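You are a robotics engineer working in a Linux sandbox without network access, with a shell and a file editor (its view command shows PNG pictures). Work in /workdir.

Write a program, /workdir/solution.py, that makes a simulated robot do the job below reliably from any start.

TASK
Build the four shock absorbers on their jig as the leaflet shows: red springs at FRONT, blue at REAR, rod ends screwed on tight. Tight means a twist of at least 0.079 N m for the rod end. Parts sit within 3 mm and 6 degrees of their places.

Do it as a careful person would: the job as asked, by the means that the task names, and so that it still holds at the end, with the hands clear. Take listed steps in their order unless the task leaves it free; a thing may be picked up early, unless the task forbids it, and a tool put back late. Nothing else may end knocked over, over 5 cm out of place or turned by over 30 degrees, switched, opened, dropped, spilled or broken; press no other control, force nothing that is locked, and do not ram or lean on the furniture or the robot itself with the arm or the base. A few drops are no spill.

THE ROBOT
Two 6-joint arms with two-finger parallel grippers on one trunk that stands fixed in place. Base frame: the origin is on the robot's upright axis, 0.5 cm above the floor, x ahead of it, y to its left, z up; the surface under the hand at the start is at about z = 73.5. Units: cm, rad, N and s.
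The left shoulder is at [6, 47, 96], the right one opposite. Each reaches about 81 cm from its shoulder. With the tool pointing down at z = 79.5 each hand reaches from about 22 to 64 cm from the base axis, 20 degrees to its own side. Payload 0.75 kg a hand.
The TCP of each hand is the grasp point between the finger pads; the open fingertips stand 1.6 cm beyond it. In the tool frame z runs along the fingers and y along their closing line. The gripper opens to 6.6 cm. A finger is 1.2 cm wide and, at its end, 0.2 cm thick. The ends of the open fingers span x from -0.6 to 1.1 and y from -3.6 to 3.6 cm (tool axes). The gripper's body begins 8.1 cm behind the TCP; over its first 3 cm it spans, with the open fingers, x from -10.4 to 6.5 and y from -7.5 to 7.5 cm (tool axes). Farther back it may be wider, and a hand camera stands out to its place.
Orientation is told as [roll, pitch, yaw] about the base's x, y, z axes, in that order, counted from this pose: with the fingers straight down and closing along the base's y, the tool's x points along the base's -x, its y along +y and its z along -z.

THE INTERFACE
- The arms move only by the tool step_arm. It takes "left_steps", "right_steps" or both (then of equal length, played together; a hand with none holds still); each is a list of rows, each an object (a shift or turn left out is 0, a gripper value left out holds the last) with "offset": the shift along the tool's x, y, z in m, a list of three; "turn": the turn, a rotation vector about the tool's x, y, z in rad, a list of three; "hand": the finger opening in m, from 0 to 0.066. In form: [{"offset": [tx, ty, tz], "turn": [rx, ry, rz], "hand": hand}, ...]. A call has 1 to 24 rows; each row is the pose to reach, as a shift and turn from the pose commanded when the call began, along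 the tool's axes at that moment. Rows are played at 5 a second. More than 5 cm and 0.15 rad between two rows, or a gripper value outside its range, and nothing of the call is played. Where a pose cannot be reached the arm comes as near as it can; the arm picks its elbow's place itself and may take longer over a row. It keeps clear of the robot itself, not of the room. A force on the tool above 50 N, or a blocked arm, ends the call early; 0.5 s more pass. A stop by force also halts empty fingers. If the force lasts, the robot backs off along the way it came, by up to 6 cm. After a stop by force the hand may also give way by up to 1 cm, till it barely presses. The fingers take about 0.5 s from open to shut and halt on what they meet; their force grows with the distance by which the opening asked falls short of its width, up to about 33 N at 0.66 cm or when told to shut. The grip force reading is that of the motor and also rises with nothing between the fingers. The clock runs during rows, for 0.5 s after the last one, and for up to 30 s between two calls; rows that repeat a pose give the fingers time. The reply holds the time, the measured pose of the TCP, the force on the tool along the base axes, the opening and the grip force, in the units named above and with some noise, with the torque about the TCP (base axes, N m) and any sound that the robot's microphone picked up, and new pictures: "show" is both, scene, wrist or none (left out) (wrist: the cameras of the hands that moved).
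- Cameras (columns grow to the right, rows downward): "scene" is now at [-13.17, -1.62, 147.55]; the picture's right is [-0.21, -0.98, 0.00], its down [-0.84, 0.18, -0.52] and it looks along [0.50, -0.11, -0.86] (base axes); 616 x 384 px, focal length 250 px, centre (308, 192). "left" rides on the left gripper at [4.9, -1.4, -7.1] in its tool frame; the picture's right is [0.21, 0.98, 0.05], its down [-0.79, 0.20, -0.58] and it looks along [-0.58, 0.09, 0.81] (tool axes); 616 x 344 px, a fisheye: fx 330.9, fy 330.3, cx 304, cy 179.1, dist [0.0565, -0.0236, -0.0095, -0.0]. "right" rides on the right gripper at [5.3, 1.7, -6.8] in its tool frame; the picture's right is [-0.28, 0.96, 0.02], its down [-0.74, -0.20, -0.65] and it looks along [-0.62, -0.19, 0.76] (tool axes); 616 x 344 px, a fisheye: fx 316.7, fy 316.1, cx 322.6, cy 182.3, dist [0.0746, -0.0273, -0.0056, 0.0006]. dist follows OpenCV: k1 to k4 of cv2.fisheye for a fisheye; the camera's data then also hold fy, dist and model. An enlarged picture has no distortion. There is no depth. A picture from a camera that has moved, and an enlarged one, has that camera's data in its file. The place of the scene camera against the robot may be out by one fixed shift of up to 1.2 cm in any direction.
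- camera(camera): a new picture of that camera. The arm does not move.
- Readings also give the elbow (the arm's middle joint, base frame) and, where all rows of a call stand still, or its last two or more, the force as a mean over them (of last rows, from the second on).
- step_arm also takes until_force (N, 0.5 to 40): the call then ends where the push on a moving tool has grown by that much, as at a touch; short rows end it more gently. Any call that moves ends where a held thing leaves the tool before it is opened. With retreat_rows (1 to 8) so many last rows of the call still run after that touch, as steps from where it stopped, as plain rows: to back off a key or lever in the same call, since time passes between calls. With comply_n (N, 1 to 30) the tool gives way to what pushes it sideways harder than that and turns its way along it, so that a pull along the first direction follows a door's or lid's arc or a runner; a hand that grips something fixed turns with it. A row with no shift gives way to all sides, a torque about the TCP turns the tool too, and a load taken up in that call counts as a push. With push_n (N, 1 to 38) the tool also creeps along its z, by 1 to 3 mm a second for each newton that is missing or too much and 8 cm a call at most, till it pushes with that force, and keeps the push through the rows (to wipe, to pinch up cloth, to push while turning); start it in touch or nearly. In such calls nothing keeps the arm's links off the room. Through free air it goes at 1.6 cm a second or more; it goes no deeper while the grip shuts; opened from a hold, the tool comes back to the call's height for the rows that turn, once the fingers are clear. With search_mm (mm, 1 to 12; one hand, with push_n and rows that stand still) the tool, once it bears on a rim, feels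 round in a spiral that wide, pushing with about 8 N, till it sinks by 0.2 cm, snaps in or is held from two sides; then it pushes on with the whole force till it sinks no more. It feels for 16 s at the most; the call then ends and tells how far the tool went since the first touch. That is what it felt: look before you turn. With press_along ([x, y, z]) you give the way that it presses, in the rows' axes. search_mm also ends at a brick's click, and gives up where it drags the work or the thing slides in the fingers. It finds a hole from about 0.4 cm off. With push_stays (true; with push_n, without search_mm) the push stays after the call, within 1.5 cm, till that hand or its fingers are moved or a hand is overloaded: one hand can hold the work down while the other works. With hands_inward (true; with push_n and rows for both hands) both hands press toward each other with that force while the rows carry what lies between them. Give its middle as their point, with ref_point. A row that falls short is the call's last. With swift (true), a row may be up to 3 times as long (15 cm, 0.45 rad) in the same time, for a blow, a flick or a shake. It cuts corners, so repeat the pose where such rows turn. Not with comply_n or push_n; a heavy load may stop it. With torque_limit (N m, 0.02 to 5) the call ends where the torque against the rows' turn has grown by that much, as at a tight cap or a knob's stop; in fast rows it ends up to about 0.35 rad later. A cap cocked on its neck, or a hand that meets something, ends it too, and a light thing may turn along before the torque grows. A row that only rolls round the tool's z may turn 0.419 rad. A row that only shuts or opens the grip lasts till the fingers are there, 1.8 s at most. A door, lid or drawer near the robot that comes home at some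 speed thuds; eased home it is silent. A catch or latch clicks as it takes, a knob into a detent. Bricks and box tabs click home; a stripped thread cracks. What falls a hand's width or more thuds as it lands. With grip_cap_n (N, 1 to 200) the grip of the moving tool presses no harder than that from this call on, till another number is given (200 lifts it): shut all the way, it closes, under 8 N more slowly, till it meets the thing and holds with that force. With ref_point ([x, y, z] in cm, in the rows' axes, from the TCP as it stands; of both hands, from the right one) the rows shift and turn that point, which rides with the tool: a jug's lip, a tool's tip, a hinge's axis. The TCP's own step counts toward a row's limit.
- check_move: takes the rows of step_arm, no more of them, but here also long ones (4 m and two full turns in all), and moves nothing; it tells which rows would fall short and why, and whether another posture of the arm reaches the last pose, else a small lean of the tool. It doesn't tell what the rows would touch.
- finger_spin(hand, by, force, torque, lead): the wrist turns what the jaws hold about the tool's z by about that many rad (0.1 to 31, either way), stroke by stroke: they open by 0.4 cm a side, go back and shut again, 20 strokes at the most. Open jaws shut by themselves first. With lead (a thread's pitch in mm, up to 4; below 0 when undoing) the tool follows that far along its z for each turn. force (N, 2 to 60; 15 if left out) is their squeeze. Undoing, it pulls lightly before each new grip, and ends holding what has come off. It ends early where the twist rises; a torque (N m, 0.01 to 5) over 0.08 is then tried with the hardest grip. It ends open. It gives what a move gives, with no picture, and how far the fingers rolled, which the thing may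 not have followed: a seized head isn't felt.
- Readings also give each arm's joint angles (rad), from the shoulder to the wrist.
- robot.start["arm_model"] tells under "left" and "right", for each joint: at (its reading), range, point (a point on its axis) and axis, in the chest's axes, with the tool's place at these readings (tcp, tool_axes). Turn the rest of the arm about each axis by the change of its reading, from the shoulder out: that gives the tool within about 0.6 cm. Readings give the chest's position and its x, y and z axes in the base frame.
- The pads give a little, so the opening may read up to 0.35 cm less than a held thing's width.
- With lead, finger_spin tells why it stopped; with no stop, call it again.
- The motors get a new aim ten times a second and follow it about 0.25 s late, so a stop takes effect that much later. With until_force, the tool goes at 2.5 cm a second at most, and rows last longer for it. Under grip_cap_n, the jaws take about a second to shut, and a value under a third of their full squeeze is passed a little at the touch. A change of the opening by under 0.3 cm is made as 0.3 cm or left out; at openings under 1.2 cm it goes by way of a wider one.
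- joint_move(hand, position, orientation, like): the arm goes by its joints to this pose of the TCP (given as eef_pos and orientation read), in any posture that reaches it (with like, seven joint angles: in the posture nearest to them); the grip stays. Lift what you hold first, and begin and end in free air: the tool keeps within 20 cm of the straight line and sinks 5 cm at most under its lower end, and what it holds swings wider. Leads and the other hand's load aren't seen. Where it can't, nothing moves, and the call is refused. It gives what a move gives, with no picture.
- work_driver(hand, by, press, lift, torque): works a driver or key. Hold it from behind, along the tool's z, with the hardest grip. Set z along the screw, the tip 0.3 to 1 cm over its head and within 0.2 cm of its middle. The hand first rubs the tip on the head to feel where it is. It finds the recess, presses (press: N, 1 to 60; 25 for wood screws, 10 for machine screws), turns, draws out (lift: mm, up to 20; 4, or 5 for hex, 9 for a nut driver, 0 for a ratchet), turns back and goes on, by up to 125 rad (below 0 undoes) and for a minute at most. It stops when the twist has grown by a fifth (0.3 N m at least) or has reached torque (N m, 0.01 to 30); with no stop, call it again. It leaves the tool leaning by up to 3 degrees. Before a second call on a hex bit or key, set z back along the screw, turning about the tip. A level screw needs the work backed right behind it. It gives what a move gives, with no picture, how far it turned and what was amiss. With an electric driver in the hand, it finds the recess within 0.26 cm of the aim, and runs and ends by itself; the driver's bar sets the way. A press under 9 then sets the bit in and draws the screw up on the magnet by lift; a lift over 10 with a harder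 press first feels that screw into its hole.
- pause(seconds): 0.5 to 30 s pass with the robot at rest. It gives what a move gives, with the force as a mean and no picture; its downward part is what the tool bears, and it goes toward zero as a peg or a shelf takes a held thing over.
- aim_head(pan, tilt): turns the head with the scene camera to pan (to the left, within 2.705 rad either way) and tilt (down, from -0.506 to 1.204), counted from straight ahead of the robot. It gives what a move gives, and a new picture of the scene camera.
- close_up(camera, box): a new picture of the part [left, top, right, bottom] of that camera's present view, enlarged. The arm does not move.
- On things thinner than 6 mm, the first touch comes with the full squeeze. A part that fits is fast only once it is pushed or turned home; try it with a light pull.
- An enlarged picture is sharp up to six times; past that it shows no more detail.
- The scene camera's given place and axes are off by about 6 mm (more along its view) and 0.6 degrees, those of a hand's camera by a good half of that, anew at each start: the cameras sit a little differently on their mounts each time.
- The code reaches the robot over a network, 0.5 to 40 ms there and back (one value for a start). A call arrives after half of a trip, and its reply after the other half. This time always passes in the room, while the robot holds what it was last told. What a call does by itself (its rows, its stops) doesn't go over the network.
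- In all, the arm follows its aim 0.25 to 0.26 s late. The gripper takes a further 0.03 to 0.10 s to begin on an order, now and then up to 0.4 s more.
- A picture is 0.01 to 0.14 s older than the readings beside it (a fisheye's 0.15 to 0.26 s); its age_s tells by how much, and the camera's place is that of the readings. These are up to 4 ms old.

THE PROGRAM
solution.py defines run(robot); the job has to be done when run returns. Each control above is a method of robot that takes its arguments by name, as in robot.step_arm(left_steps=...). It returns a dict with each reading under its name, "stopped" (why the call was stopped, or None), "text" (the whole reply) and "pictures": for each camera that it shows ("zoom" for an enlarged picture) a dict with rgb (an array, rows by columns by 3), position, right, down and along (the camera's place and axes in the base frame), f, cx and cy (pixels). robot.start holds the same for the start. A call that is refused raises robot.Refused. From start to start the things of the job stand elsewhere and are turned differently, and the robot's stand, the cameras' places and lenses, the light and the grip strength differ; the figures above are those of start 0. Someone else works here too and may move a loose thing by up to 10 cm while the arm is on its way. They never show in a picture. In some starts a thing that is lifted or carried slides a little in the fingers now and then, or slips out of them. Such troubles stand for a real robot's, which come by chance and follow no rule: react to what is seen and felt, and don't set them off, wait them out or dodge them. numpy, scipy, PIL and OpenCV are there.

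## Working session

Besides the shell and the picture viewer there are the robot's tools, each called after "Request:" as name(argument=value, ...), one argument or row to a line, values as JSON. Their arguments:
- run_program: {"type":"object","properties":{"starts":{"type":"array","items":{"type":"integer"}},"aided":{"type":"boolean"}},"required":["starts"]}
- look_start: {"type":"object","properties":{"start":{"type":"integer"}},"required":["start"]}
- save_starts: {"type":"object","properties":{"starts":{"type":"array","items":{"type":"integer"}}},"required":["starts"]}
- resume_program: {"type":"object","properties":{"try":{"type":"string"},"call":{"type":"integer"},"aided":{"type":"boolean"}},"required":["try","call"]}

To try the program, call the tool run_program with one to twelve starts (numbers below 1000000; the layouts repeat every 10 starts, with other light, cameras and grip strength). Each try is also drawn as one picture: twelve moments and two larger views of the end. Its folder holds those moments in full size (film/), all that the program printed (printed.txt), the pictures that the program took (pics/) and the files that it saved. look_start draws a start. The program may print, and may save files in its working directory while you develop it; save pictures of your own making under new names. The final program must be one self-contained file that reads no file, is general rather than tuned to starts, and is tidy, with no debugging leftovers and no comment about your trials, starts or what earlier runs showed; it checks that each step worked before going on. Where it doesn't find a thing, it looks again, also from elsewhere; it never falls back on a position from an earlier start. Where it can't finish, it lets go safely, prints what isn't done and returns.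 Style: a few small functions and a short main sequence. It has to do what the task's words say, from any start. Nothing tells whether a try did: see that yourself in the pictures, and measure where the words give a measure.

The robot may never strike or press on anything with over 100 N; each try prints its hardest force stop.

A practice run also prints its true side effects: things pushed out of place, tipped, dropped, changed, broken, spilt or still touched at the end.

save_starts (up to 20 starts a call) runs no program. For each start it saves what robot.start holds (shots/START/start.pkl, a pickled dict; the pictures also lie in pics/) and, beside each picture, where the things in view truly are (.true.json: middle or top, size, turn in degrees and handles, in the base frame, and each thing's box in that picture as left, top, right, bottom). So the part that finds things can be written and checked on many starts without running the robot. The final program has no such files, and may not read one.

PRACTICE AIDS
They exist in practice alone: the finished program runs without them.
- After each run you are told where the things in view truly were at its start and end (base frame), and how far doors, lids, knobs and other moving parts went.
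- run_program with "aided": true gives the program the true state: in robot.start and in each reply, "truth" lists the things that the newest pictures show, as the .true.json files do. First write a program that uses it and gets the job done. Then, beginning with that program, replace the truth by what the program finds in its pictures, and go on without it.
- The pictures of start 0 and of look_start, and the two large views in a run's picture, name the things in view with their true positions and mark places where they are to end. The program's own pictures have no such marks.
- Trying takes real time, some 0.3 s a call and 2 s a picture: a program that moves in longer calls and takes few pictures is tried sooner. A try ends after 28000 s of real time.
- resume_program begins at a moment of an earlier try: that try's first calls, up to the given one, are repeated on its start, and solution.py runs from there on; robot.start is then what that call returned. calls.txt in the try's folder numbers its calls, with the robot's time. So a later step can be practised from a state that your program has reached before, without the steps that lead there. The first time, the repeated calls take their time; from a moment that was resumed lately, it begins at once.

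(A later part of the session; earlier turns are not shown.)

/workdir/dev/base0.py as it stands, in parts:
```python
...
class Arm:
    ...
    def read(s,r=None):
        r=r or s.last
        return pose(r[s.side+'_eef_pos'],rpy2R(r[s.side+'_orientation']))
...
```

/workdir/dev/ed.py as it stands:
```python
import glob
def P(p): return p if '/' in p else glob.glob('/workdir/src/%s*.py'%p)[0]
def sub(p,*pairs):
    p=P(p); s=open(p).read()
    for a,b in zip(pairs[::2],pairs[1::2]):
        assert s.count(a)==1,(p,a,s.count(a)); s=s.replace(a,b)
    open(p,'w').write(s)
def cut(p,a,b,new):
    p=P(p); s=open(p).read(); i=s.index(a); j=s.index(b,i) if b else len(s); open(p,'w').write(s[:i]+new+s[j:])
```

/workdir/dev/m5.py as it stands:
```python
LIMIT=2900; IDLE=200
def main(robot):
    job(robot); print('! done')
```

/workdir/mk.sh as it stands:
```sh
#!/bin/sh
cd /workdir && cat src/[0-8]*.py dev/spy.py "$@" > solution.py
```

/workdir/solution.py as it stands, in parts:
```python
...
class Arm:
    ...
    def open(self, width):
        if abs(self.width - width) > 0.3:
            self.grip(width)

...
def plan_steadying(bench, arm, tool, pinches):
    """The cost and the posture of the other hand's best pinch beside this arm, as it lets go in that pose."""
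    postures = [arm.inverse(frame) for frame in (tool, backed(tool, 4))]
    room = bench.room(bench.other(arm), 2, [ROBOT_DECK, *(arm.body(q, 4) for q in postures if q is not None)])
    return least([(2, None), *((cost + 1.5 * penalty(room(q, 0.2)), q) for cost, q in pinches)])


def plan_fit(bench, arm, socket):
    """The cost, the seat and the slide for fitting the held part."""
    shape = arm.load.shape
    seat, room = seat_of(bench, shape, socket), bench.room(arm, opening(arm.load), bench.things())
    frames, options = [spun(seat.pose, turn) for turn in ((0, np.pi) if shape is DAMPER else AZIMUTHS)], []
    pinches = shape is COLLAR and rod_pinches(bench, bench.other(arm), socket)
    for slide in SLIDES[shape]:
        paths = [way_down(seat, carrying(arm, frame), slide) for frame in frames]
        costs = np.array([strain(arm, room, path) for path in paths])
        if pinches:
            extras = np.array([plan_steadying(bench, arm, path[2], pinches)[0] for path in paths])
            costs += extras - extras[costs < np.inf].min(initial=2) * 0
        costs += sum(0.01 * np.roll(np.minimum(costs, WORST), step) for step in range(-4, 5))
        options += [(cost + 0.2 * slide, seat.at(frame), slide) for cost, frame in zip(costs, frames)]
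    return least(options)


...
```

```bash
cd /workdir; cat src/75_handling.py src/70_grasps.py
```

```text
# ---------------------------------------------------------------- taking, leaving and passing parts

def look_at(arm, thing, radius):
    return arm.look(thing.middle, max(0.45 * thing.shape.height, 1.6) * thing.scale + radius + 0.4)


def expect(found, share):
    if share < FAIRLY:
        raise Setback(f"the {found.shape.name} is not where it was expected")
    return found


def drawn_toward(found, expected, camera, share):
    """The find, moved along the line of sight by a share of the way to the expected distance."""
    ray = unit(found.middle - camera[:3, 3])
    return found.shifted(share * ray * (ray @ (expected.middle - found.middle)))


def sight(arm, thing, radius, others=()):
    """The thing where this hand camera sees it. The distance that the picture tells is trusted only in part."""
    lean = 0.05 if thing.shape is ROD else 0.002
    turn = 0.1 if thing.shape is ROD_END or np.sin(tilt(thing.pose)) > 0.5 else 0.0005
    found = expect(*look_at(arm, thing, radius).find(thing, radius, [arm.fingers, *others], 0.6 * radius,
                                                     sigma=(1, 1, 1, lean, lean, turn), centre=thing.middle))
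    if thing.shape is ROD:
        found = thing.shifted(found.point(ROD.height) - thing.point(ROD.height))
    return drawn_toward(found, thing, arm.camera, 0.3)


def find_resting(bench, view, part, others):
    """The part as it rests or leans in a view from close by, and its score."""
    colours, fits = Colours(view), []

    def fitted(guess, play):
        guess, _ = view.find(guess, 0.3, others, 1, sigma=(0.5, 0.5, 0.5, play, play, 0.15), centre=guess.middle)
        guess, share = view.fit(guess, others, 8, (0.5, 0.5, 0.5, play, play, 0.15), guess.middle)
        return guess, colours.score(guess, share)

    for rests, play in (USUAL_RESTS[part.shape], 0.03), (LEANING_RESTS, 0.15):
        guesses = guesses_at(bench, view, part.shape, view.project(part.middle), resting_poses(part.shape, rests))
        guesses = best_first((guess, colours.score(guess, share)) for guess, share in best_first(guesses)[:200])
        fits += [fitted(guess, play) for guess, _ in guesses[:15]]
        fits += [fitted(guess.at(moved(guess.pose, turn=turn, about=guess.middle)), play)
                 for guess, _ in best_first(fits)[:3] for turn in np.r_[np.eye(3), -np.eye(3)] * (play, play, 0.15)]
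        if best_first(fits)[0][1] > LEAST_SCORES[part.shape] + 0.25:
            break
    return best_first(fits)[0]


def examine(bench, part):
    """Looks at a loose rod end from close by, as the overview is too coarse to tell how it lies."""
    arm = min(bench.arms, key=lambda arm: norm(arm.shoulder - part.middle))
    bench.watch(arm, part.middle, (heading(arm.shoulder - part.middle), 0.7, 18), [bench.other(arm).posture])
    view = look_at(arm, part, 2)
    found, score = find_resting(bench, view, part, [arm.fingers])
    rec("examine", view=pack(view), thing=pt(part), found=pt(found), share=score, cam=arm.side)  # dev
    print("examine", part.middle, found.middle - part.middle, np.degrees([tilt(part.pose), tilt(found.pose), norm(rotvec(inv(part.pose) @ found.pose))]).round(), round(score, 2), SPY.n)  # dev
    bench.loose.remove(part)
    bench.loose += distinct([(found, score)], bench.parts(), LEAST_SCORES[ROD_END] - 0.1)
    bench.examined.append(found)
    return found


def find_held(view, part, radius, others, may_tilt=True):
    """The held part as the view shows it. It counts as tilted in the fingers only if that fits clearly better."""
    straight, share = view.find(part, radius, others, sigma=(0.2, 0.2, 0.2, 0.0005, 0.0005, 0.005), centre=part.middle)
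    tilted, better = view.fit(straight, others, 16, (0.1, 0.1, 0.1, 0.1, 0.1, 0.05), straight.middle)
    return (tilted, better) if may_tilt and better > share + 0.12 / part.shape.height else (straight, share)


def check_grip(arm):
    if arm.width < SHUT:
        name, arm.load = arm.load.shape.name, None
        raise Setback(f"the {name} is not in the {arm.side} hand")


def find_between(view, part, fingers):
    """The held part wherever it has slid or swung to between the fingers, and how well it shows."""
    axes, pinch = fingers.pose[:3, :3], apply(fingers.pose, (0.35, 0, 1.1))
    hinges = np.array([axes[:, 1], np.cross(axes[:, 1], part.pose[:3, 2])])
    part = part.shifted(axes[:, 1] * (axes[:, 1] @ part.pose[:3, :2] @ apply(inv(part.pose), pinch)[:2]))

    def fits(reach, swings, leans, play):
        shifts = grid(span(reach, 0.1), [0], span(reach, 0.1)) @ axes.T
        guesses = best_first(view.best_shift(part.at(moved(part.pose, turn=turn, about=pinch)), shifts, 4, [fingers])
                             for turn in grid(swings, leans) @ hinges)
        return [view.fit(guess, [fingers], 8, (0.2, 0.2, 0.2, play, play, 0.01), pinch) for guess, _ in guesses[:8]]

    def merit(fit):
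        change = fit[0].pose @ inv(part.pose)
        return (fit[1] - 0.08 * norm(apply(change, pinch) - pinch)
                - min(4 * norm(rotvec(change)), 0.12) / part.shape.height - 0.1 * norm(rotvec(change)))

    far = 0.8 + 0.2 * part.shape.height
    return max(fits(0.3, [0], [0], 0.0005) + fits(far, [0], [0], 0.0005)
               + fits(0.4, span(0.2, 0.05), span(0.1, 0.05), 0.04) + fits(far, np.sinh(span(3, 0.25)) / 7, [0], 0.04), key=merit)


def inspect_load(arm):
    """Finds how the part sits in the fingers."""
    check_grip(arm)
    view = look_at(arm, arm.held, 0.8)
    held, share = find_between(view, arm.held, arm.fingers)
    rec("load", view=pack(view), thing=pt(arm.held), found=pt(held), share=share, cam=arm.side, others=[pt(arm.fingers)])  # dev
    if norm(held.middle - arm.held.middle) > .2 or tilt(inv(held.pose) @ arm.held.pose) > .04 or share < .5: print("  load moved", held.middle - arm.held.middle, np.degrees(tilt(inv(held.pose) @ arm.held.pose)).round(), round(share, 2), SPY.n)  # dev
    if share > FAINTLY:
        arm.hold(held)


def come_up(bench, arm, thing, tool, others=()):
    """Brings the hand to a pose by the thing, looking at the thing on the way. Returns the thing as it was seen."""
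    hand = inv(thing.pose) @ tool
    bench.go(arm, backed(tool, 6))
    arm.rest()
    thing = sight(arm, thing, 1.6, others)
    for distance in (2.5, 1.5, 1):
        arm.slide(backed(thing.pose @ hand, distance))
        before, thing = thing, sight(arm, thing, 0.8, others)
        if norm(thing.middle - before.middle) < 0.25:
            break
        print("  sight moved", thing.middle - before.middle, SPY.n)  # dev
    arm.settle(thing.pose @ hand)
    return thing


def take(bench, arm, part, grasp, others=()):
    arm.open(opening(part))
    first = part  # dev
    part = come_up(bench, arm, part, hand_at(part, *grasp), others)
    miss = (arm.tool - hand_at(part, *grasp))[:3, 3]  # dev
    arm.grip(0, grip_cap_n=200)
    print("take", arm.side, part.shape.name, np.degrees(grasp[:2]).round(), grasp[2], part.middle, "off", part.middle - first.middle, "miss", miss, arm.width, "q2 %.2f" % arm.posture[2], SPY.n)  # dev
    arm.hold(part)
    check_grip(arm)


def headroom(bench, part):
    """How far the part has to rise to be clear of the stack that it is on."""
    tips = [stack[0].point(ROD_TIP + 1.5) - part.point(0) for stack in bench.stacks if stack]
    return max((tip[2] for tip in tips if norm(tip[:2]) < 3), default=0)


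def pick(bench, arm, part, grasp):
    try:
        take(bench, arm, part, grasp)
        bench.loose.remove(part)
        arm.slide(raised(arm.tool, max(headroom(bench, part), 3)))
        inspect_load(arm)
    except Setback:
        bench.failed_grasps.append(hand_at(part, *grasp))
        bench.doubted.append(part)
        raise


def leave(arm, part, distance=4):
    """Lets go of the part and backs away from it."""
    arm.load = None
    arm.grip(opening(part))
    arm.slide(backed(arm.tool, distance), 1.5)


def free_spots(bench, radius):
    """Places on the table with so much room round them, the handiest first."""
    obstacles = np.vstack([thing.balls for thing in bench.things()])
    places = sorted(grid(np.arange(26, 47, 4), span(24, 4), [bench.table]), key=lambda place: norm(place[:2] - (34, 0)))
    return [place for place in places
            if bench.on_top(place - (radius - 1.5, 0, 0)) and gap(np.array([[*place, radius]]), obstacles) > 0]


def plan_station(bench, arm, wishes):
    """The cost and the pose for standing the held part on a free spot, to be taken up again as wished."""
    room, options = bench.room(arm, opening(arm.load), bench.things()), [(np.inf, None)]
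    for place in free_spots(bench, 3.5):
        frames = [pose(place, rot_z(turn)) for turn in AZIMUTHS]
        cost, frame = least((strain(arm, room, approach(carrying(arm, frame))), frame) for frame in frames)
        if cost < least(options)[0]:
            options.append((cost + plan_fetch(bench, [arm.load.at(frame)], wishes)[0], frame))
        if least(options)[0] < min(wish.min() for wish in wishes.values()) + 0.1 * len(options):
            break
    return least(options)


def put_down(bench, arm, frame):
    bench.go(arm, raised(carrying(arm, frame), 3))
    arm.rest()
    inspect_load(arm)
    arm.settle(raised(carrying(arm, frame), 0.5))
    arm.slide(raised(carrying(arm, frame), -0.25), 0.25, free=False)
    print("put down", arm.side, frame[:3, 3], (arm.held.pose - frame)[:3, 3], SPY.n)  # dev
    part = arm.load.at(moved(frame, (arm.held.pose - frame)[:3, 3] * (1, 1, 0)))
    leave(arm, part)
    sight(arm, part, 0.8)
    bench.loose.append(part)


def set_aside(bench, arm):
    """Lays the held part on a free spot, in any way that it can rest."""
    part, room = arm.load, bench.room(arm, opening(arm.load), bench.things())
    rests = FALLEN_RESTS[DAMPER] if part.shape is DAMPER else USUAL_RESTS[part.shape] + [LYING]
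    options = [(np.inf, None)]
    for place, rest, turn in itertools.product(free_spots(bench, 3 + 0.3 * part.shape.height)[:12:4],
                                               resting_poses(part.shape, rests), AZIMUTHS):
        frame = spun(pose(place + rest[:3, 3] * bench.scale, rest[:3, :3]), turn)
        frame = moved(frame, (place - part.at(frame).middle) * (1, 1, 0))
        options.append((strain(arm, room, approach(carrying(arm, frame))) + np.sin(tilt(frame)), frame))
    if least(options)[1] is None:
        raise Setback(f"there is no place for the {part.shape.name}")
    put_down(bench, arm, least(options)[1])


def meeting_place(bench):
    return np.array([34, -2, bench.table + 13])


def offers(bench, arm):
    """Costs and poses for holding out the part between the arms, best upright."""
    room, place = bench.room(arm, opening(arm.load), bench.things(), arm.load), meeting_place(bench)
    tools = [carrying(arm, pose(place, rot_z(turn))) for turn in AZIMUTHS]
    tools += [spun(pose(place + 3 * UP, leaning(np.pi - turn * arm.outward, lean)), roll)
              for turn, lean, roll in grid([0.6, 1.2, 1.8], [0.5, 1, 1.5], span(1.6, 0.8))]
    costs = [(strain(arm, room, [tool, backed(tool, 7)]) + 0.3 * (1 + tool[1, 2] * arm.outward)
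              + 0.5 * tilt(tool @ arm.load.pose), tool) for tool in tools if tool[1, 2] * arm.outward < 0]
    return sorted((option for option in costs if option[0] < WORST), key=lambda option: option[0])


def watch_load(view, arm, shift, others=()):
    """The held part, how well it shows and the fingers, in a view of the other hand's camera."""
    shift = shift + view.offset([arm.held.shifted(shift), arm.fingers.shifted(shift)], 1.5, others)
    expected, fingers = arm.held.shifted(shift), arm.fingers.shifted(shift)
    held, share = find_held(view, expected, 0.4, [fingers, *others])
    if share < CLEARLY:
        slid, better = find_between(view, expected, fingers)
        held, share = (slid, better) if better > max(share + 0.1, CLEARLY) else (held, share)
    if share > CLEARLY:
        arm.hold(drawn_toward(held, expected, view.camera, 1).shifted(-shift))
    return held, share, fingers


def find_eye(view, damper, others):
    """The damper's eye, whichever way it is turned, and how well it shows."""
    eye, sigma = Thing(EYE, damper.pose, damper.scale), (0.5, 0.5, 0.5, 0.02, 0.02, 0.15)
    eye, _ = best_first(view.find(eye.at(spun(eye.pose, turn)), 2, others, 0.6, sigma=sigma) for turn in AZIMUTHS[:12:4])[0]
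    return best_first(view.fit(eye.at(spun(eye.pose, turn)), others, 5, sigma) for turn in AZIMUTHS[:12])[0]


def sight_eye(arm, camera):
    """Has the other hand's camera tell which way the eye of the held damper is turned."""
    view = camera.look(arm.held.point(1.5), 3.2)
    _, _, fingers = watch_load(view, arm, np.zeros(3))
    eye, share = find_eye(view, arm.held, [fingers])
    turn = wrap(heading((inv(arm.held.pose) @ eye.pose)[:, 0]), np.pi)
    rec("eye", view=pack(view), found=pt(eye), share=share, cam=camera.side)  # dev
    print("  eye", np.degrees(turn).round(), round(share, 2), SPY.n)  # dev
    if share > FAINTLY:
        arm.load = arm.load.at(spun(arm.load.pose, turn))


def read_eye(bench, arm):
    """Shows the held damper's eye to the other hand."""
    other, choices = bench.other(arm), offers(bench, arm)
    if choices:
        bench.go(arm, choices[0][1])
    bench.watch(other, arm.held.point(1), (heading(other.shoulder - arm.held.middle), 0.0, 21), [arm.posture])
    inspect_load(arm)
    sight_eye(arm, other)


def plan_hand_over(bench, giver, wishes):
    """The cost, the giver's pose and the taker's grasp for passing the part through the air."""
    taker, best = bench.other(giver), (np.inf, None, None)
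    for cost, tool in offers(bench, giver):
        part = giver.load.at(tool @ giver.load.pose)
        hands = [giver.body(giver.inverse(tool), width) for width in (giver.width, opening(part))]
        room = bench.room(taker, opening(part), bench.things() + hands)
        for height in PINCHES[part.shape]:
            more, grasp = plan_pick(taker, room, part, height, wishes[taker, height] + cost, best[0])
            best = least([best, (more, tool, grasp)])
    return best


def hand_over(bench, giver, tool, grasp):
    taker = bench.other(giver)
    bench.go(giver, tool)
    giver.rest()
    inspect_load(giver)
    take(bench, taker, giver.held, grasp, [giver.fingers])
    leave(giver, giver.load, 7)
    inspect_load(taker)


# ---------------------------------------------------------------- choosing grasps
# A grasp pinches a part on its axis. It is an azimuth, a lean and a height in the part's frame.

LEANS = span(3.0, 0.15)
FINE_OFFSETS = grid([0, np.pi / 24], [0, 0.05, -0.05])
GRASP_AXES = np.stack([leaning(*angles) for angles in grid(AZIMUTHS, LEANS)], 1)
# For each kind of part: its width, how far the fingertips reach past the pinch, and the heights to pinch it at.
WIDTHS = {DAMPER: 2.0, ROD: 0.4, COLLAR: 2.86, RED_SPRING: 2.6, BLUE_SPRING: 2.6, CUP: 2.8, ROD_END: 1.35}
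BITES = {DAMPER: 0.5, ROD: 0.7, COLLAR: 0.3, RED_SPRING: 0.7, BLUE_SPRING: 0.7, CUP: 0.35, ROD_END: 0.35}
PINCHES = {DAMPER: (5.6, 2.9), COLLAR: (0.45,), RED_SPRING: (3.4, 0.9, 5.3), BLUE_SPRING: (3.4, 0.9, 5.3),
           CUP: (0.55,), ROD_END: (1.85, 0.4)}
WORST = 3.0


def opening(part):
    return WIDTHS[part.shape] * part.scale + (0.9 if part.shape is ROD_END else 1.3)


def backed(tool, distance):
    return tool @ pose(-distance * UP)


def spun(frame, angle):
    return frame @ pose(rotation=rot_z(angle))


def hand_at(part, azimuth, lean, height):
    """The tool pose of a grasp."""
    axes = part.pose[:3, :3] @ leaning(azimuth, lean)
    return pose(part.point(height) - axes @ (0.35 - 0.3 * axes[2, 0], 0, 1.6 - BITES[part.shape]), axes)


def carrying(arm, frame):
    """The tool pose that brings the held part to the pose."""
    return frame @ inv(arm.load.pose)


def least(options):
    """The option that begins with the least cost."""
    return min(options, key=lambda option: option[0])


def penalty(margin):
    return max(1 / margin - 1, 0.0) if margin > 0.1 else np.inf


def strains(arm, room, tools):
    """For each pose of a path, how hard it is: 0 unless near a joint's limit, a straight joint or an obstacle."""
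    q = None
    for tool in tools:
        q = arm.inverse(tool, q)
        if q is None:
            yield np.inf
            return
        angles = q - arm.offsets
        yield (penalty(np.min(np.minimum(angles - arm.low, arm.high - angles) / LEEWAY) - 0.25)
               + penalty(min(abs(q[4]), abs(angles[4])) / 0.2 - 0.25) + 1.5 * max(0.75 - q[2], 0) + penalty(room(q)))


def strain(arm, room, tools):
    worst = 0.0
    for value in strains(arm, room, tools):
        worst = max(worst, value)
        if worst == np.inf:
            break
    return worst


def approach(tool):
    return [backed(tool, 6), tool, backed(tool, 3), raised(tool, 3)]


def hand_costs(part):
    """The cost of each azimuth and lean: the fingers should close about level, and lean slightly."""
    up = np.einsum("i,ijk->jk", part.pose[2, :3], GRASP_AXES).reshape(len(AZIMUTHS), len(LEANS), 3)
    costs = 0.6 * np.abs(np.arctan2(-up[..., 0], -up[..., 2]) - 0.4) + 3 * np.abs(up[..., 1])
    return np.where((up[..., 2] < 0.2) & (np.abs(up[..., 1]) < 0.3), costs, np.inf)


def grasp_costs(arm, room, part, height, path):
    """The cost of each azimuth and lean, with the strain of the path there."""
    costs = hand_costs(part)
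    for i, j in np.argwhere(costs < np.inf):
        costs[i, j] += strain(arm, room, path(hand_at(part, AZIMUTHS[i], LEANS[j], height)))
    return costs


def slant(shape, height):
    """The cost of each azimuth: a rod end's head is taken by its faces, else by its narrow sides."""
    if shape is not ROD_END or height < 1:
        return 0.0
    return np.tile([0, 0.5, 2, np.inf, np.inf, np.inf, 1, np.inf, np.inf, np.inf, 2, 0.5], 2)[:, None]


def plan_pick(arm, room, part, height, wishes, limit, offsets=((0, 0),)):
    """The cost and the grasp for taking a part, if any is cheaper than the limit. Offsets refine the angles."""
    costs, best = hand_costs(part) + wishes + slant(part.shape, height), (np.inf, None)
    for i, j in zip(*np.unravel_index(np.argsort(costs, None), costs.shape)):
        if costs[i, j] + 0.05 > min(best[0], limit) or norm(part.middle - arm.shoulder) > sum(arm.links) + 1:
            break
        for turn, lean in offsets:
            grasp = AZIMUTHS[i] + turn, LEANS[j] + lean, height
            best = least([best, (costs[i, j] + strain(arm, room, approach(hand_at(part, *grasp))), grasp)])
    return best


def letdowns(bench, part):
    """The cost of each azimuth and lean for being like a grasp that has failed at this place."""
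    failed = [(inv(part.pose) @ tool)[:3, :3] for tool in bench.failed_grasps if norm(tool[:3, 3] - part.middle) < 4]
    return sum(np.einsum("ijk,ik->j", GRASP_AXES, axes).reshape(len(AZIMUTHS), -1) > 2.85 for axes in failed)


def plan_fetch(bench, parts, wishes, things=None):
    """The cost, the arm, the part and the grasp of the best pick. Wishes are costs by arm and height."""
    best = np.inf, None, None, None
    for ((arm, height), wish), part in itertools.product(wishes.items(), parts):
        room = bench.room(arm, opening(part), [thing for thing in things or bench.things() if thing is not part])
        awkward = norm(part.middle - arm.shoulder) > 70 or tilt(part.pose) > 0.5
        cost, grasp = plan_pick(arm, room, part, height, wish + letdowns(bench, part), best[0],
                                FINE_OFFSETS[:6 if awkward else 1])
        best = least([best, (cost, arm, part, grasp)])
    return best
```

```bash
cd /workdir; cat src/60_bench.py src/55_survey.py
```

```text
# ---------------------------------------------------------------- the bench and free paths

ROBOT_DECK = obstacle([*row_of_balls((15, -70, 80.5, 3), (15, 70, 80.5, 3), 47),
                       *[(6, y, z, 8) for y in (47, -47) for z in (86, 95)]])


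class Bench:
    """The robot and all that is known of the table before it."""

    def __init__(self, arms, head, jig):
        self.arms, self.head, self.jig, self.scale = arms, head, jig, jig.scale
        self.table, self.top, self.clutter = jig.point(-PLATE_THICKNESS)[2], None, obstacle([])
        self.loose, self.examined, self.doubted, self.strips, self.fixtures = [], [], [], [], [ROBOT_DECK]
        self.stacks, self.tight, self.failed_grasps = [[] for _ in SOCKET_PLACES], [], []

    def other(self, arm):
        return self.arms[arm is self.arms[0]]

    def parts(self, but=()):
        return [part for part in itertools.chain(self.loose, *self.stacks) if part not in but]

    def things(self, but=()):
        things = self.jig, self.clutter, *self.strips, *self.fixtures, *self.parts()
        return [thing for thing in things if thing not in but]

    def missing(self, shape):
        return COUNTS[shape] - sum(part.shape is shape for part in self.parts() + [a.load for a in self.arms if a.load])

    def on_top(self, point):
        row, column = (int(2 * (x - axis[0]) + 0.5) for x, axis in zip(point, TABLE_MAP))
        return 0 <= row < self.top.shape[0] and 0 <= column < self.top.shape[1] and self.top[row, column]

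    def floor(self, point):
        """The height of what a part rests on there."""
        for thing, height in (self.jig, PLATE_THICKNESS), *((strip, STRIP_HEIGHT) for strip in self.strips):
            if thing.contains(np.array([*point[:2], self.table + 0.3])):
                return self.table + height * self.scale
        return self.table

    def room(self, arm, width, things, load=None):
        """A function that tells how much of the wanted room the arm has in a posture. Fingertips need least."""
        obstacles, hand = np.vstack([thing.balls for thing in things]), fingers_shape(width).balls
        obstacles = obstacles[norm(obstacles[:, :3] - arm.shoulder, axis=1) < 88]
        if load is not None:
            hand = np.vstack([hand, load.balls])

        def clearance(q, extra=0.0):
            balls = arm.balls(q, hand)
            centres, radii = balls[:, :3], balls[:, 3]
            beside = (cdist(centres, obstacles[:, :3]) - obstacles[:, 3]).min(1)
            below = centres[:, 2] - self.table + 0.5 * (radii < 0.7)
            return np.min((np.minimum(beside, below) - radii) / (extra + 0.35 + 0.5 * np.minimum(radii, 2)))
        return clearance

    def room_now(self, arm):
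        other = self.other(arm)
        things = [*self.things(), other.body(other.posture, other.width), *([other.held] if other.load else [])]
        return self.room(arm, arm.width, things, arm.load)

    def travel(self, arm, goal):
        """Takes the arm to a posture, lifting it as far as the way needs."""
        room, ends = self.room_now(arm), np.array([arm.tool, arm.forward(goal)])[:, :3, 3]

        def lifted(q, angle):
            return arm.limited(q + angle * np.array([0, -1, 0, 0, np.cos(q[3]), 0]))

        def drawn_in(q, angle):
            return arm.limited(q + angle * np.array([0, -0.9, 1, 0, 0, 0]))

        def margin(route):
            postures = [q for a, b in zip(route, route[1:]) for q in np.linspace(a, b, int(20 * norm(b - a)) + 4)]
            distances = [norm(ends - arm.forward(q)[:3, 3], axis=1).min() for q in postures]
            return min(room(q, min(3.5, 0.2 * far)) for q, far in zip(postures[1:], distances[1:]))

        lifts = sorted(itertools.product((0, 0.12, 0.25, 0.45), repeat=2), key=sum)
        vias = [[lifted(q, angle) for q, angle in zip((arm.posture, goal), angles) if angle] for angles in lifts]
        vias += [[drawn_in(arm.posture, first), lifted(drawn_in(goal, second), 0.2)]
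                 for first, second in grid([0.3, 0.6, 1], [0, 0.5, 1])]
        vias += [[np.r_[parked(arm)[0] * share + q[0] * (1 - share), lifted(q, angle)[1:]] for q in (arm.posture, goal)]
                 for share, angle in grid([0.2, 0.5], [0.1, 0.3])]
        routes = []
        for via in vias:
            routes.append(([*via, goal], margin([arm.posture, *via, goal])))
            if routes[-1][1] >= min(1, room(goal)):
                break
        route, best = best_first(routes)[0]
        if best < 0.6: print("  narrow way", arm.side, round(best, 2), SPY.n)  # dev
        if best < min(room(arm.posture), 0):
            raise Setback(f"the {arm.side} arm finds no free way")
        for posture in route:
            arm.jump(posture)

    def park(self, arm):
        if norm(arm.posture - parked(arm)) > 0.1:
            self.travel(arm, parked(arm))

    def go(self, arm, tool):
        """Travels to a pose, sending the other arm away if it is idle and near."""
        goal, other = arm.inverse(tool), self.other(arm)
        if goal is None:
            raise Setback(f"the {arm.side} arm cannot reach that far")
        way = np.vstack([arm.body(q, arm.width).balls for q in np.linspace(arm.posture, goal, 6)[1:]])
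        if not other.squeezing and gap(way, other.body(other.posture, other.width).balls) < 7:
            self.park(other)
        self.travel(arm, goal)

    def watch(self, arm, point, wanted, postures):
        """Brings the hand camera as near as it can to a view (azimuth, elevation, distance) of the point,
        out of the way of the other arm in these postures."""
        other = self.other(arm)
        bodies = [other.body(q, other.width + 1.5) for q in postures]
        room = self.room(arm, OPEN_WIDE, self.things() + bodies)
        screens = np.vstack([thing.balls for thing in self.parts() + bodies[:1]])
        screens = screens[norm((screens[:, :3] - point)[:, :2], axis=1) > 3.5]
        changes = grid(span(3.1, 0.2), np.arange(0, 0.7, 0.15), np.arange(0, 41, 8))
        drawbacks = norm([np.tan(changes[:, 0]), 0.2 * changes[:, 0], 2 * changes[:, 1], 0.025 * changes[:, 2]], axis=0)
        for change in changes[np.argsort(drawbacks)]:
            tool = viewpoint(arm, point, *(change + wanted))
            posture, ray = arm.inverse(tool), row_of_balls((*point, 1.4), (*(tool @ arm.mount)[:3, 3], 0.5), 20)
            if posture is not None and posture[2] > 0.55 and gap(ray, screens) > 0 and room(posture, 3) > 1:
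                arm.open(OPEN_WIDE)
                self.travel(arm, posture)
                if np.min(drawbacks[np.all(changes == change, 1)]) > 1: print("  watch", change)  # dev
                return arm.rest()
        raise Setback(f"the {arm.side} camera gets no view")


# ---------------------------------------------------------------- finding the parts

COUNTS = {DAMPER: 4, RED_SPRING: 2, BLUE_SPRING: 2, CUP: 4, COLLAR: 4, ROD_END: 4}
LEAST_SCORES = {DAMPER: 0.76, RED_SPRING: 0.72, BLUE_SPRING: 0.72, CUP: 0.98, COLLAR: 0.92, ROD_END: 0.82}
# The tilts and rolls at which the parts usually rest, and those at which they may after a fall.
UPRIGHT, LYING = (0, 0), (np.pi / 2, 0)
USUAL_RESTS = dict.fromkeys(COUNTS, [UPRIGHT]) | {CUP: [UPRIGHT, (np.pi, 0)], ROD_END: [UPRIGHT, (1.71, 0), (1.5, 1.57)]}
FALLEN_RESTS = dict.fromkeys(COUNTS, [LYING]) | {DAMPER: [(1.63, 0)], ROD_END: [(1.2, 0), (2.2, 0), (1.6, 0.8), (1.6, -0.8)]}
LEANING_RESTS = grid([0.4, 0.8, 1.1, 1.4, 1.7, 2.0, 2.3, 2.7], np.arange(6) * np.pi / 6)
TABLE_MAP = np.arange(18, 90, 0.5), np.arange(-78, 58, 0.5)


class Colours:
    """Masks, at half size, of where a picture has the colour of each kind of part, judged against the table."""

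    def __init__(self, view):
        self.view, small, (red, green, blue) = view, cv2.pyrDown(view.rgb) + 2.0, tints(view)
        self.yellowness = np.log(small[..., 0] / small[..., 2])
        yellow = closed((red - blue > 0.25) & (green - blue > 0.15), 7)
        dark = closed((green < -0.4) & (2 * red - blue < -0.8) & (blue - red < 1), 7)
        _, labels, stats, _ = cv2.connectedComponentsWithStats(dark)
        pixel = 2 * norm(view.on_level(view.size / 2, ROUGH_TABLE) - view.camera[:3, 3]) / view.focal
        self.masks = {DAMPER: yellow, CUP: yellow,
                      RED_SPRING: closed((red - green > 0.35) & (red + blue - 2 * green > 0.2), 15),
                      BLUE_SPRING: closed((blue - red > 0.75) & (blue > -0.3), 15),
                      COLLAR: closed((blue - red > 0.1) & (blue > -0.4), 17),
                      ROD_END: dark * (stats[labels, cv2.CC_STAT_AREA] * pixel ** 2 < 17)}
        steps = cv2.morphologyEx(np.dstack([red, green, blue]), cv2.MORPH_GRADIENT, np.ones((3, 3)))
        self.rough = closed(steps.max(2) > 0.2, 9)

    def sample(self, image, points):
        columns, rows = np.clip(self.view.project(points) // 2, 0, np.array(image.shape[::-1]) - 1).astype(int).T
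        return image[rows, columns]

    def cover(self, things, margin=0):
        """The mask of what the things cover."""
        mask = np.zeros_like(self.rough)
        for thing in things:
            hull = cv2.convexHull(np.round(self.view.project(self.view.outline(thing)[0]) / 2).astype(np.int32))
            cv2.polylines(cv2.fillConvexPoly(mask, hull, 1), [hull], True, 1, 2 * margin + 1)
        return mask

    def spots(self, shape, known):
        """Pixels all over the unexplained patches of the part's colour, from the likeliest on."""
        mask = cv2.pyrDown((self.masks[shape] > self.cover(known, 1)).astype(np.float32))
        response = (mask > 0.5) * (1 + cv2.GaussianBlur(mask, (0, 0), 2.5) - cv2.GaussianBlur(mask, (0, 0), 6))
        for _ in range(400):
            _, best, _, pixel = cv2.minMaxLoc(response)
            if best > 0:
                cv2.circle(response, pixel, int(4 + shape.height), 0, -1)
                yield 4 * np.array(pixel)

    def score(self, part, share):
        """The share of its outline that is seen, and half as much for a patch of its colour that has this outline."""
        mask, inside = self.masks[part.shape], self.cover([part])
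        patch = mask & self.cover([part], 10)
        return share + 0.5 * cv2.countNonZero(patch & inside) / (cv2.countNonZero(patch | inside) + 1)


def resting_poses(shape, rests):
    """The ways in which the shape can rest on the level 0."""
    for angle, roll in rests:
        axes = rot([angle, 0, 0]) @ rot_z(roll)
        across = np.sqrt(1.0001 - (shape.edges[:, 3:6] @ axes[2]) ** 2)
        lowest = np.min(shape.edges[:, :3] @ axes[2] - np.abs(shape.edges[:, 6]) * across)
        if shape is DAMPER and not angle:
            lowest -= STAND_FLOOR
        for turn in AZIMUTHS if np.sin(angle) > 0.1 else AZIMUTHS[:12 if shape is ROD_END else 1]:
            yield pose(-lowest * UP, rot_z(turn) @ axes)


def refine(colours, part, known):
    """The resting part fitted to the picture, and its score."""
    near = [thing for thing in known if norm(thing.middle - part.middle) < 10]
    part, _ = colours.view.best_shift(part, grid(span(0.5, 0.07), span(0.35, 0.07), [0]), 1, near)
    part, share = colours.view.fit(part, near, 2, (0.3, 0.3, 0.01, 0.005, 0.005, 0.1), part.middle)
    return part, colours.score(part, share)


def guesses_at(bench, view, shape, pixel, frames):
    """The part near the pixel in each of the resting poses, with how well it meets the picture's edges."""
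    floor, across = bench.floor(view.on_level(pixel, bench.table + 1.6)[0]), span(0.9 + 0.25 * shape.height, 0.13)
    shifts, guesses = grid(across, across, [0]), []
    for frame in frames:
        part = Thing(shape, pose(frame[:3, 3] * bench.scale + floor * UP, frame[:3, :3]), bench.scale)
        part = part.shifted(view.on_level(pixel, part.middle[2])[0] - part.middle)
        slack = max(2, int(0.13 * view.focal / norm(part.middle - view.camera[:3, 3])))
        guesses.append(view.best_shift(part, shifts, slack))
    return guesses


def distinct(found, known, least):
    """The finds with at least that score, the best first, that keep out of each other and of the known parts."""
    parts = []
    for part, score in best_first(found):
        if score > least and all(gap(part.balls, other.balls) > -0.7 for other in known + parts):
            parts.append(part)
    return parts


def search(bench, colours, shape, rests):
    """Adds the missing parts of this shape that the picture shows to the loose ones."""
    view, frames, known, found = colours.view, list(resting_poses(shape, rests)), bench.parts(), []
    sockets = [Thing(SOCKET, bench.jig.pose @ pose(place * bench.scale), bench.scale) for place in SOCKET_PLACES]
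    pixels = [pixel for pixel in colours.spots(shape, known + sockets)
              if bench.on_top(view.on_level(pixel, bench.table + 2)[0])]
    for pixel in pixels[:25 + 100 // len(frames)]:
        guesses = best_first(guesses_at(bench, view, shape, pixel, frames))[:5]
        found += [refine(colours, part, known) for part, _ in guesses]
        if len(distinct(found, known, LEAST_SCORES[shape] + 0.12)) >= bench.missing(shape):
            break
    SCORES.extend((p, dict(found)[p]) for p in distinct(found, known, 0))  # dev
    bench.loose += distinct(found, known, LEAST_SCORES[shape])[:bench.missing(shape)]


def find_strip(bench, view):
    places = np.array([place for place in grid(*TABLE_MAP, [bench.table]) if bench.on_top(place)])
    strips = [Thing(STRIP, pose(places.mean(0), rot_z(turn)), bench.scale) for turn in np.arange(0, np.pi, 0.07)]
    guesses = [view.best_shift(strip, places - places.mean(0), 5, (), 40) for strip in strips]
    fits = [view.find(strip, 1, sigma=(1, 1, 1, 0.001, 0.001, 0.1)) for strip, _ in best_first(guesses)[:8]]
    strip, share = best_first(fits)[0]
    strip = strip.at(pose(view.on_level(view.project(strip.point(0)), bench.table)[0], strip.pose[:3, :3]))
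    print("strip", strip.pose[:3, 3], np.array([f[1] for f in fits]))  # dev
    return [strip] if share > 0.45 else []


def table_top(bench, colours):
    """A map of the table as far as it shows: its wood is more yellow than the leaflets and the jig's plate."""
    yellowness = colours.sample(colours.yellowness, grid(*TABLE_MAP, [bench.table])).reshape(len(TABLE_MAP[0]), -1)
    plate = colours.sample(colours.yellowness, apply(bench.jig.pose, grid([2.8], span(12, 1), [0])))
    wood = yellowness > (np.median(plate) + np.median(yellowness[10:90, 60:200])) / 2
    outlines, _ = cv2.findContours(1 - closed(~wood, 3), cv2.RETR_EXTERNAL, cv2.CHAIN_APPROX_SIMPLE)
    top = cv2.fillPoly(np.zeros(wood.shape, np.uint8), [max(outlines, key=cv2.contourArea)], 1)
    return binary_fill_holes(closed(top, 11))


def leaflets(bench):
    """Balls along the boards that lean back from where the table's far side is hidden."""
    ends = TABLE_MAP[0][len(bench.top) - 1 - bench.top[::-1].argmax(0)]
    inner = [i for i in range(3, len(ends) - 3) if 58 < ends[i] < 84 and np.ptp(ends[i - 3:i + 4]) < 3]
    return obstacle([(ends[i] + 2 + 0.5 * height, TABLE_MAP[1][i], bench.table + height, 1.8)
                     for i in inner if i % 4 == 0 or i - 1 not in inner or i + 1 not in inner
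                     for height in range(1, 30, 3)])


def clutter(bench, colours):
    """Balls on all else that lies on the table."""
    rough = colours.rough > colours.cover([bench.jig, *bench.strips, *bench.parts()], 7)
    rough = cv2.dilate(1 - closed(~rough, 2), np.ones((9, 9)))
    points = grid(TABLE_MAP[0][::3], TABLE_MAP[1][::3], [bench.table + 0.9])
    found = (colours.sample(rough, points) > 0) & binary_erosion(bench.top, iterations=4)[::3, ::3].ravel()
    return obstacle([(*point, 1.1) for point in points[found]])


def survey(bench, view):
    """Checks the known loose parts in the overview and looks for the missing ones."""
    colours = Colours(view)
    if bench.top is None:
        bench.top = table_top(bench, colours)
        bench.fixtures.append(leaflets(bench))
    if not any(view.fit(strip, reach=2)[1] > 0.45 for strip in bench.strips):
        bench.strips = find_strip(bench, view)
    bench.loose = [part for part in bench.loose if part not in bench.doubted
                   and refine(colours, part, bench.parts([part]))[1] > LEAST_SCORES[part.shape]]
    for shape, rests in (*USUAL_RESTS.items(), *FALLEN_RESTS.items()):
        if bench.missing(shape):
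            search(bench, colours, shape, rests)
    bench.clutter = clutter(bench, colours)


SCORES = []  # dev
```

```bash
cd /workdir/dev && python3 - <<'EOF'
from ed import *
sub('78','''            extras = np.array([plan_steadying(bench, arm, path[2], pinches)[0] for path in paths])
            costs += extras - extras[costs < np.inf].min(initial=2) * 0
''','''            costs += [plan_steadying(bench, arm, path[2], pinches)[0] for path in paths]
''')
EOF
cd /workdir && sed -i 's/LIMIT=2900/LIMIT=3500/' dev/m5.py && ./mk.sh dev/m5.py && python3 -c "import ast;ast.parse(open('solution.py').read())" && cp -r src dev/bak_051
```

```text
(no output)
```

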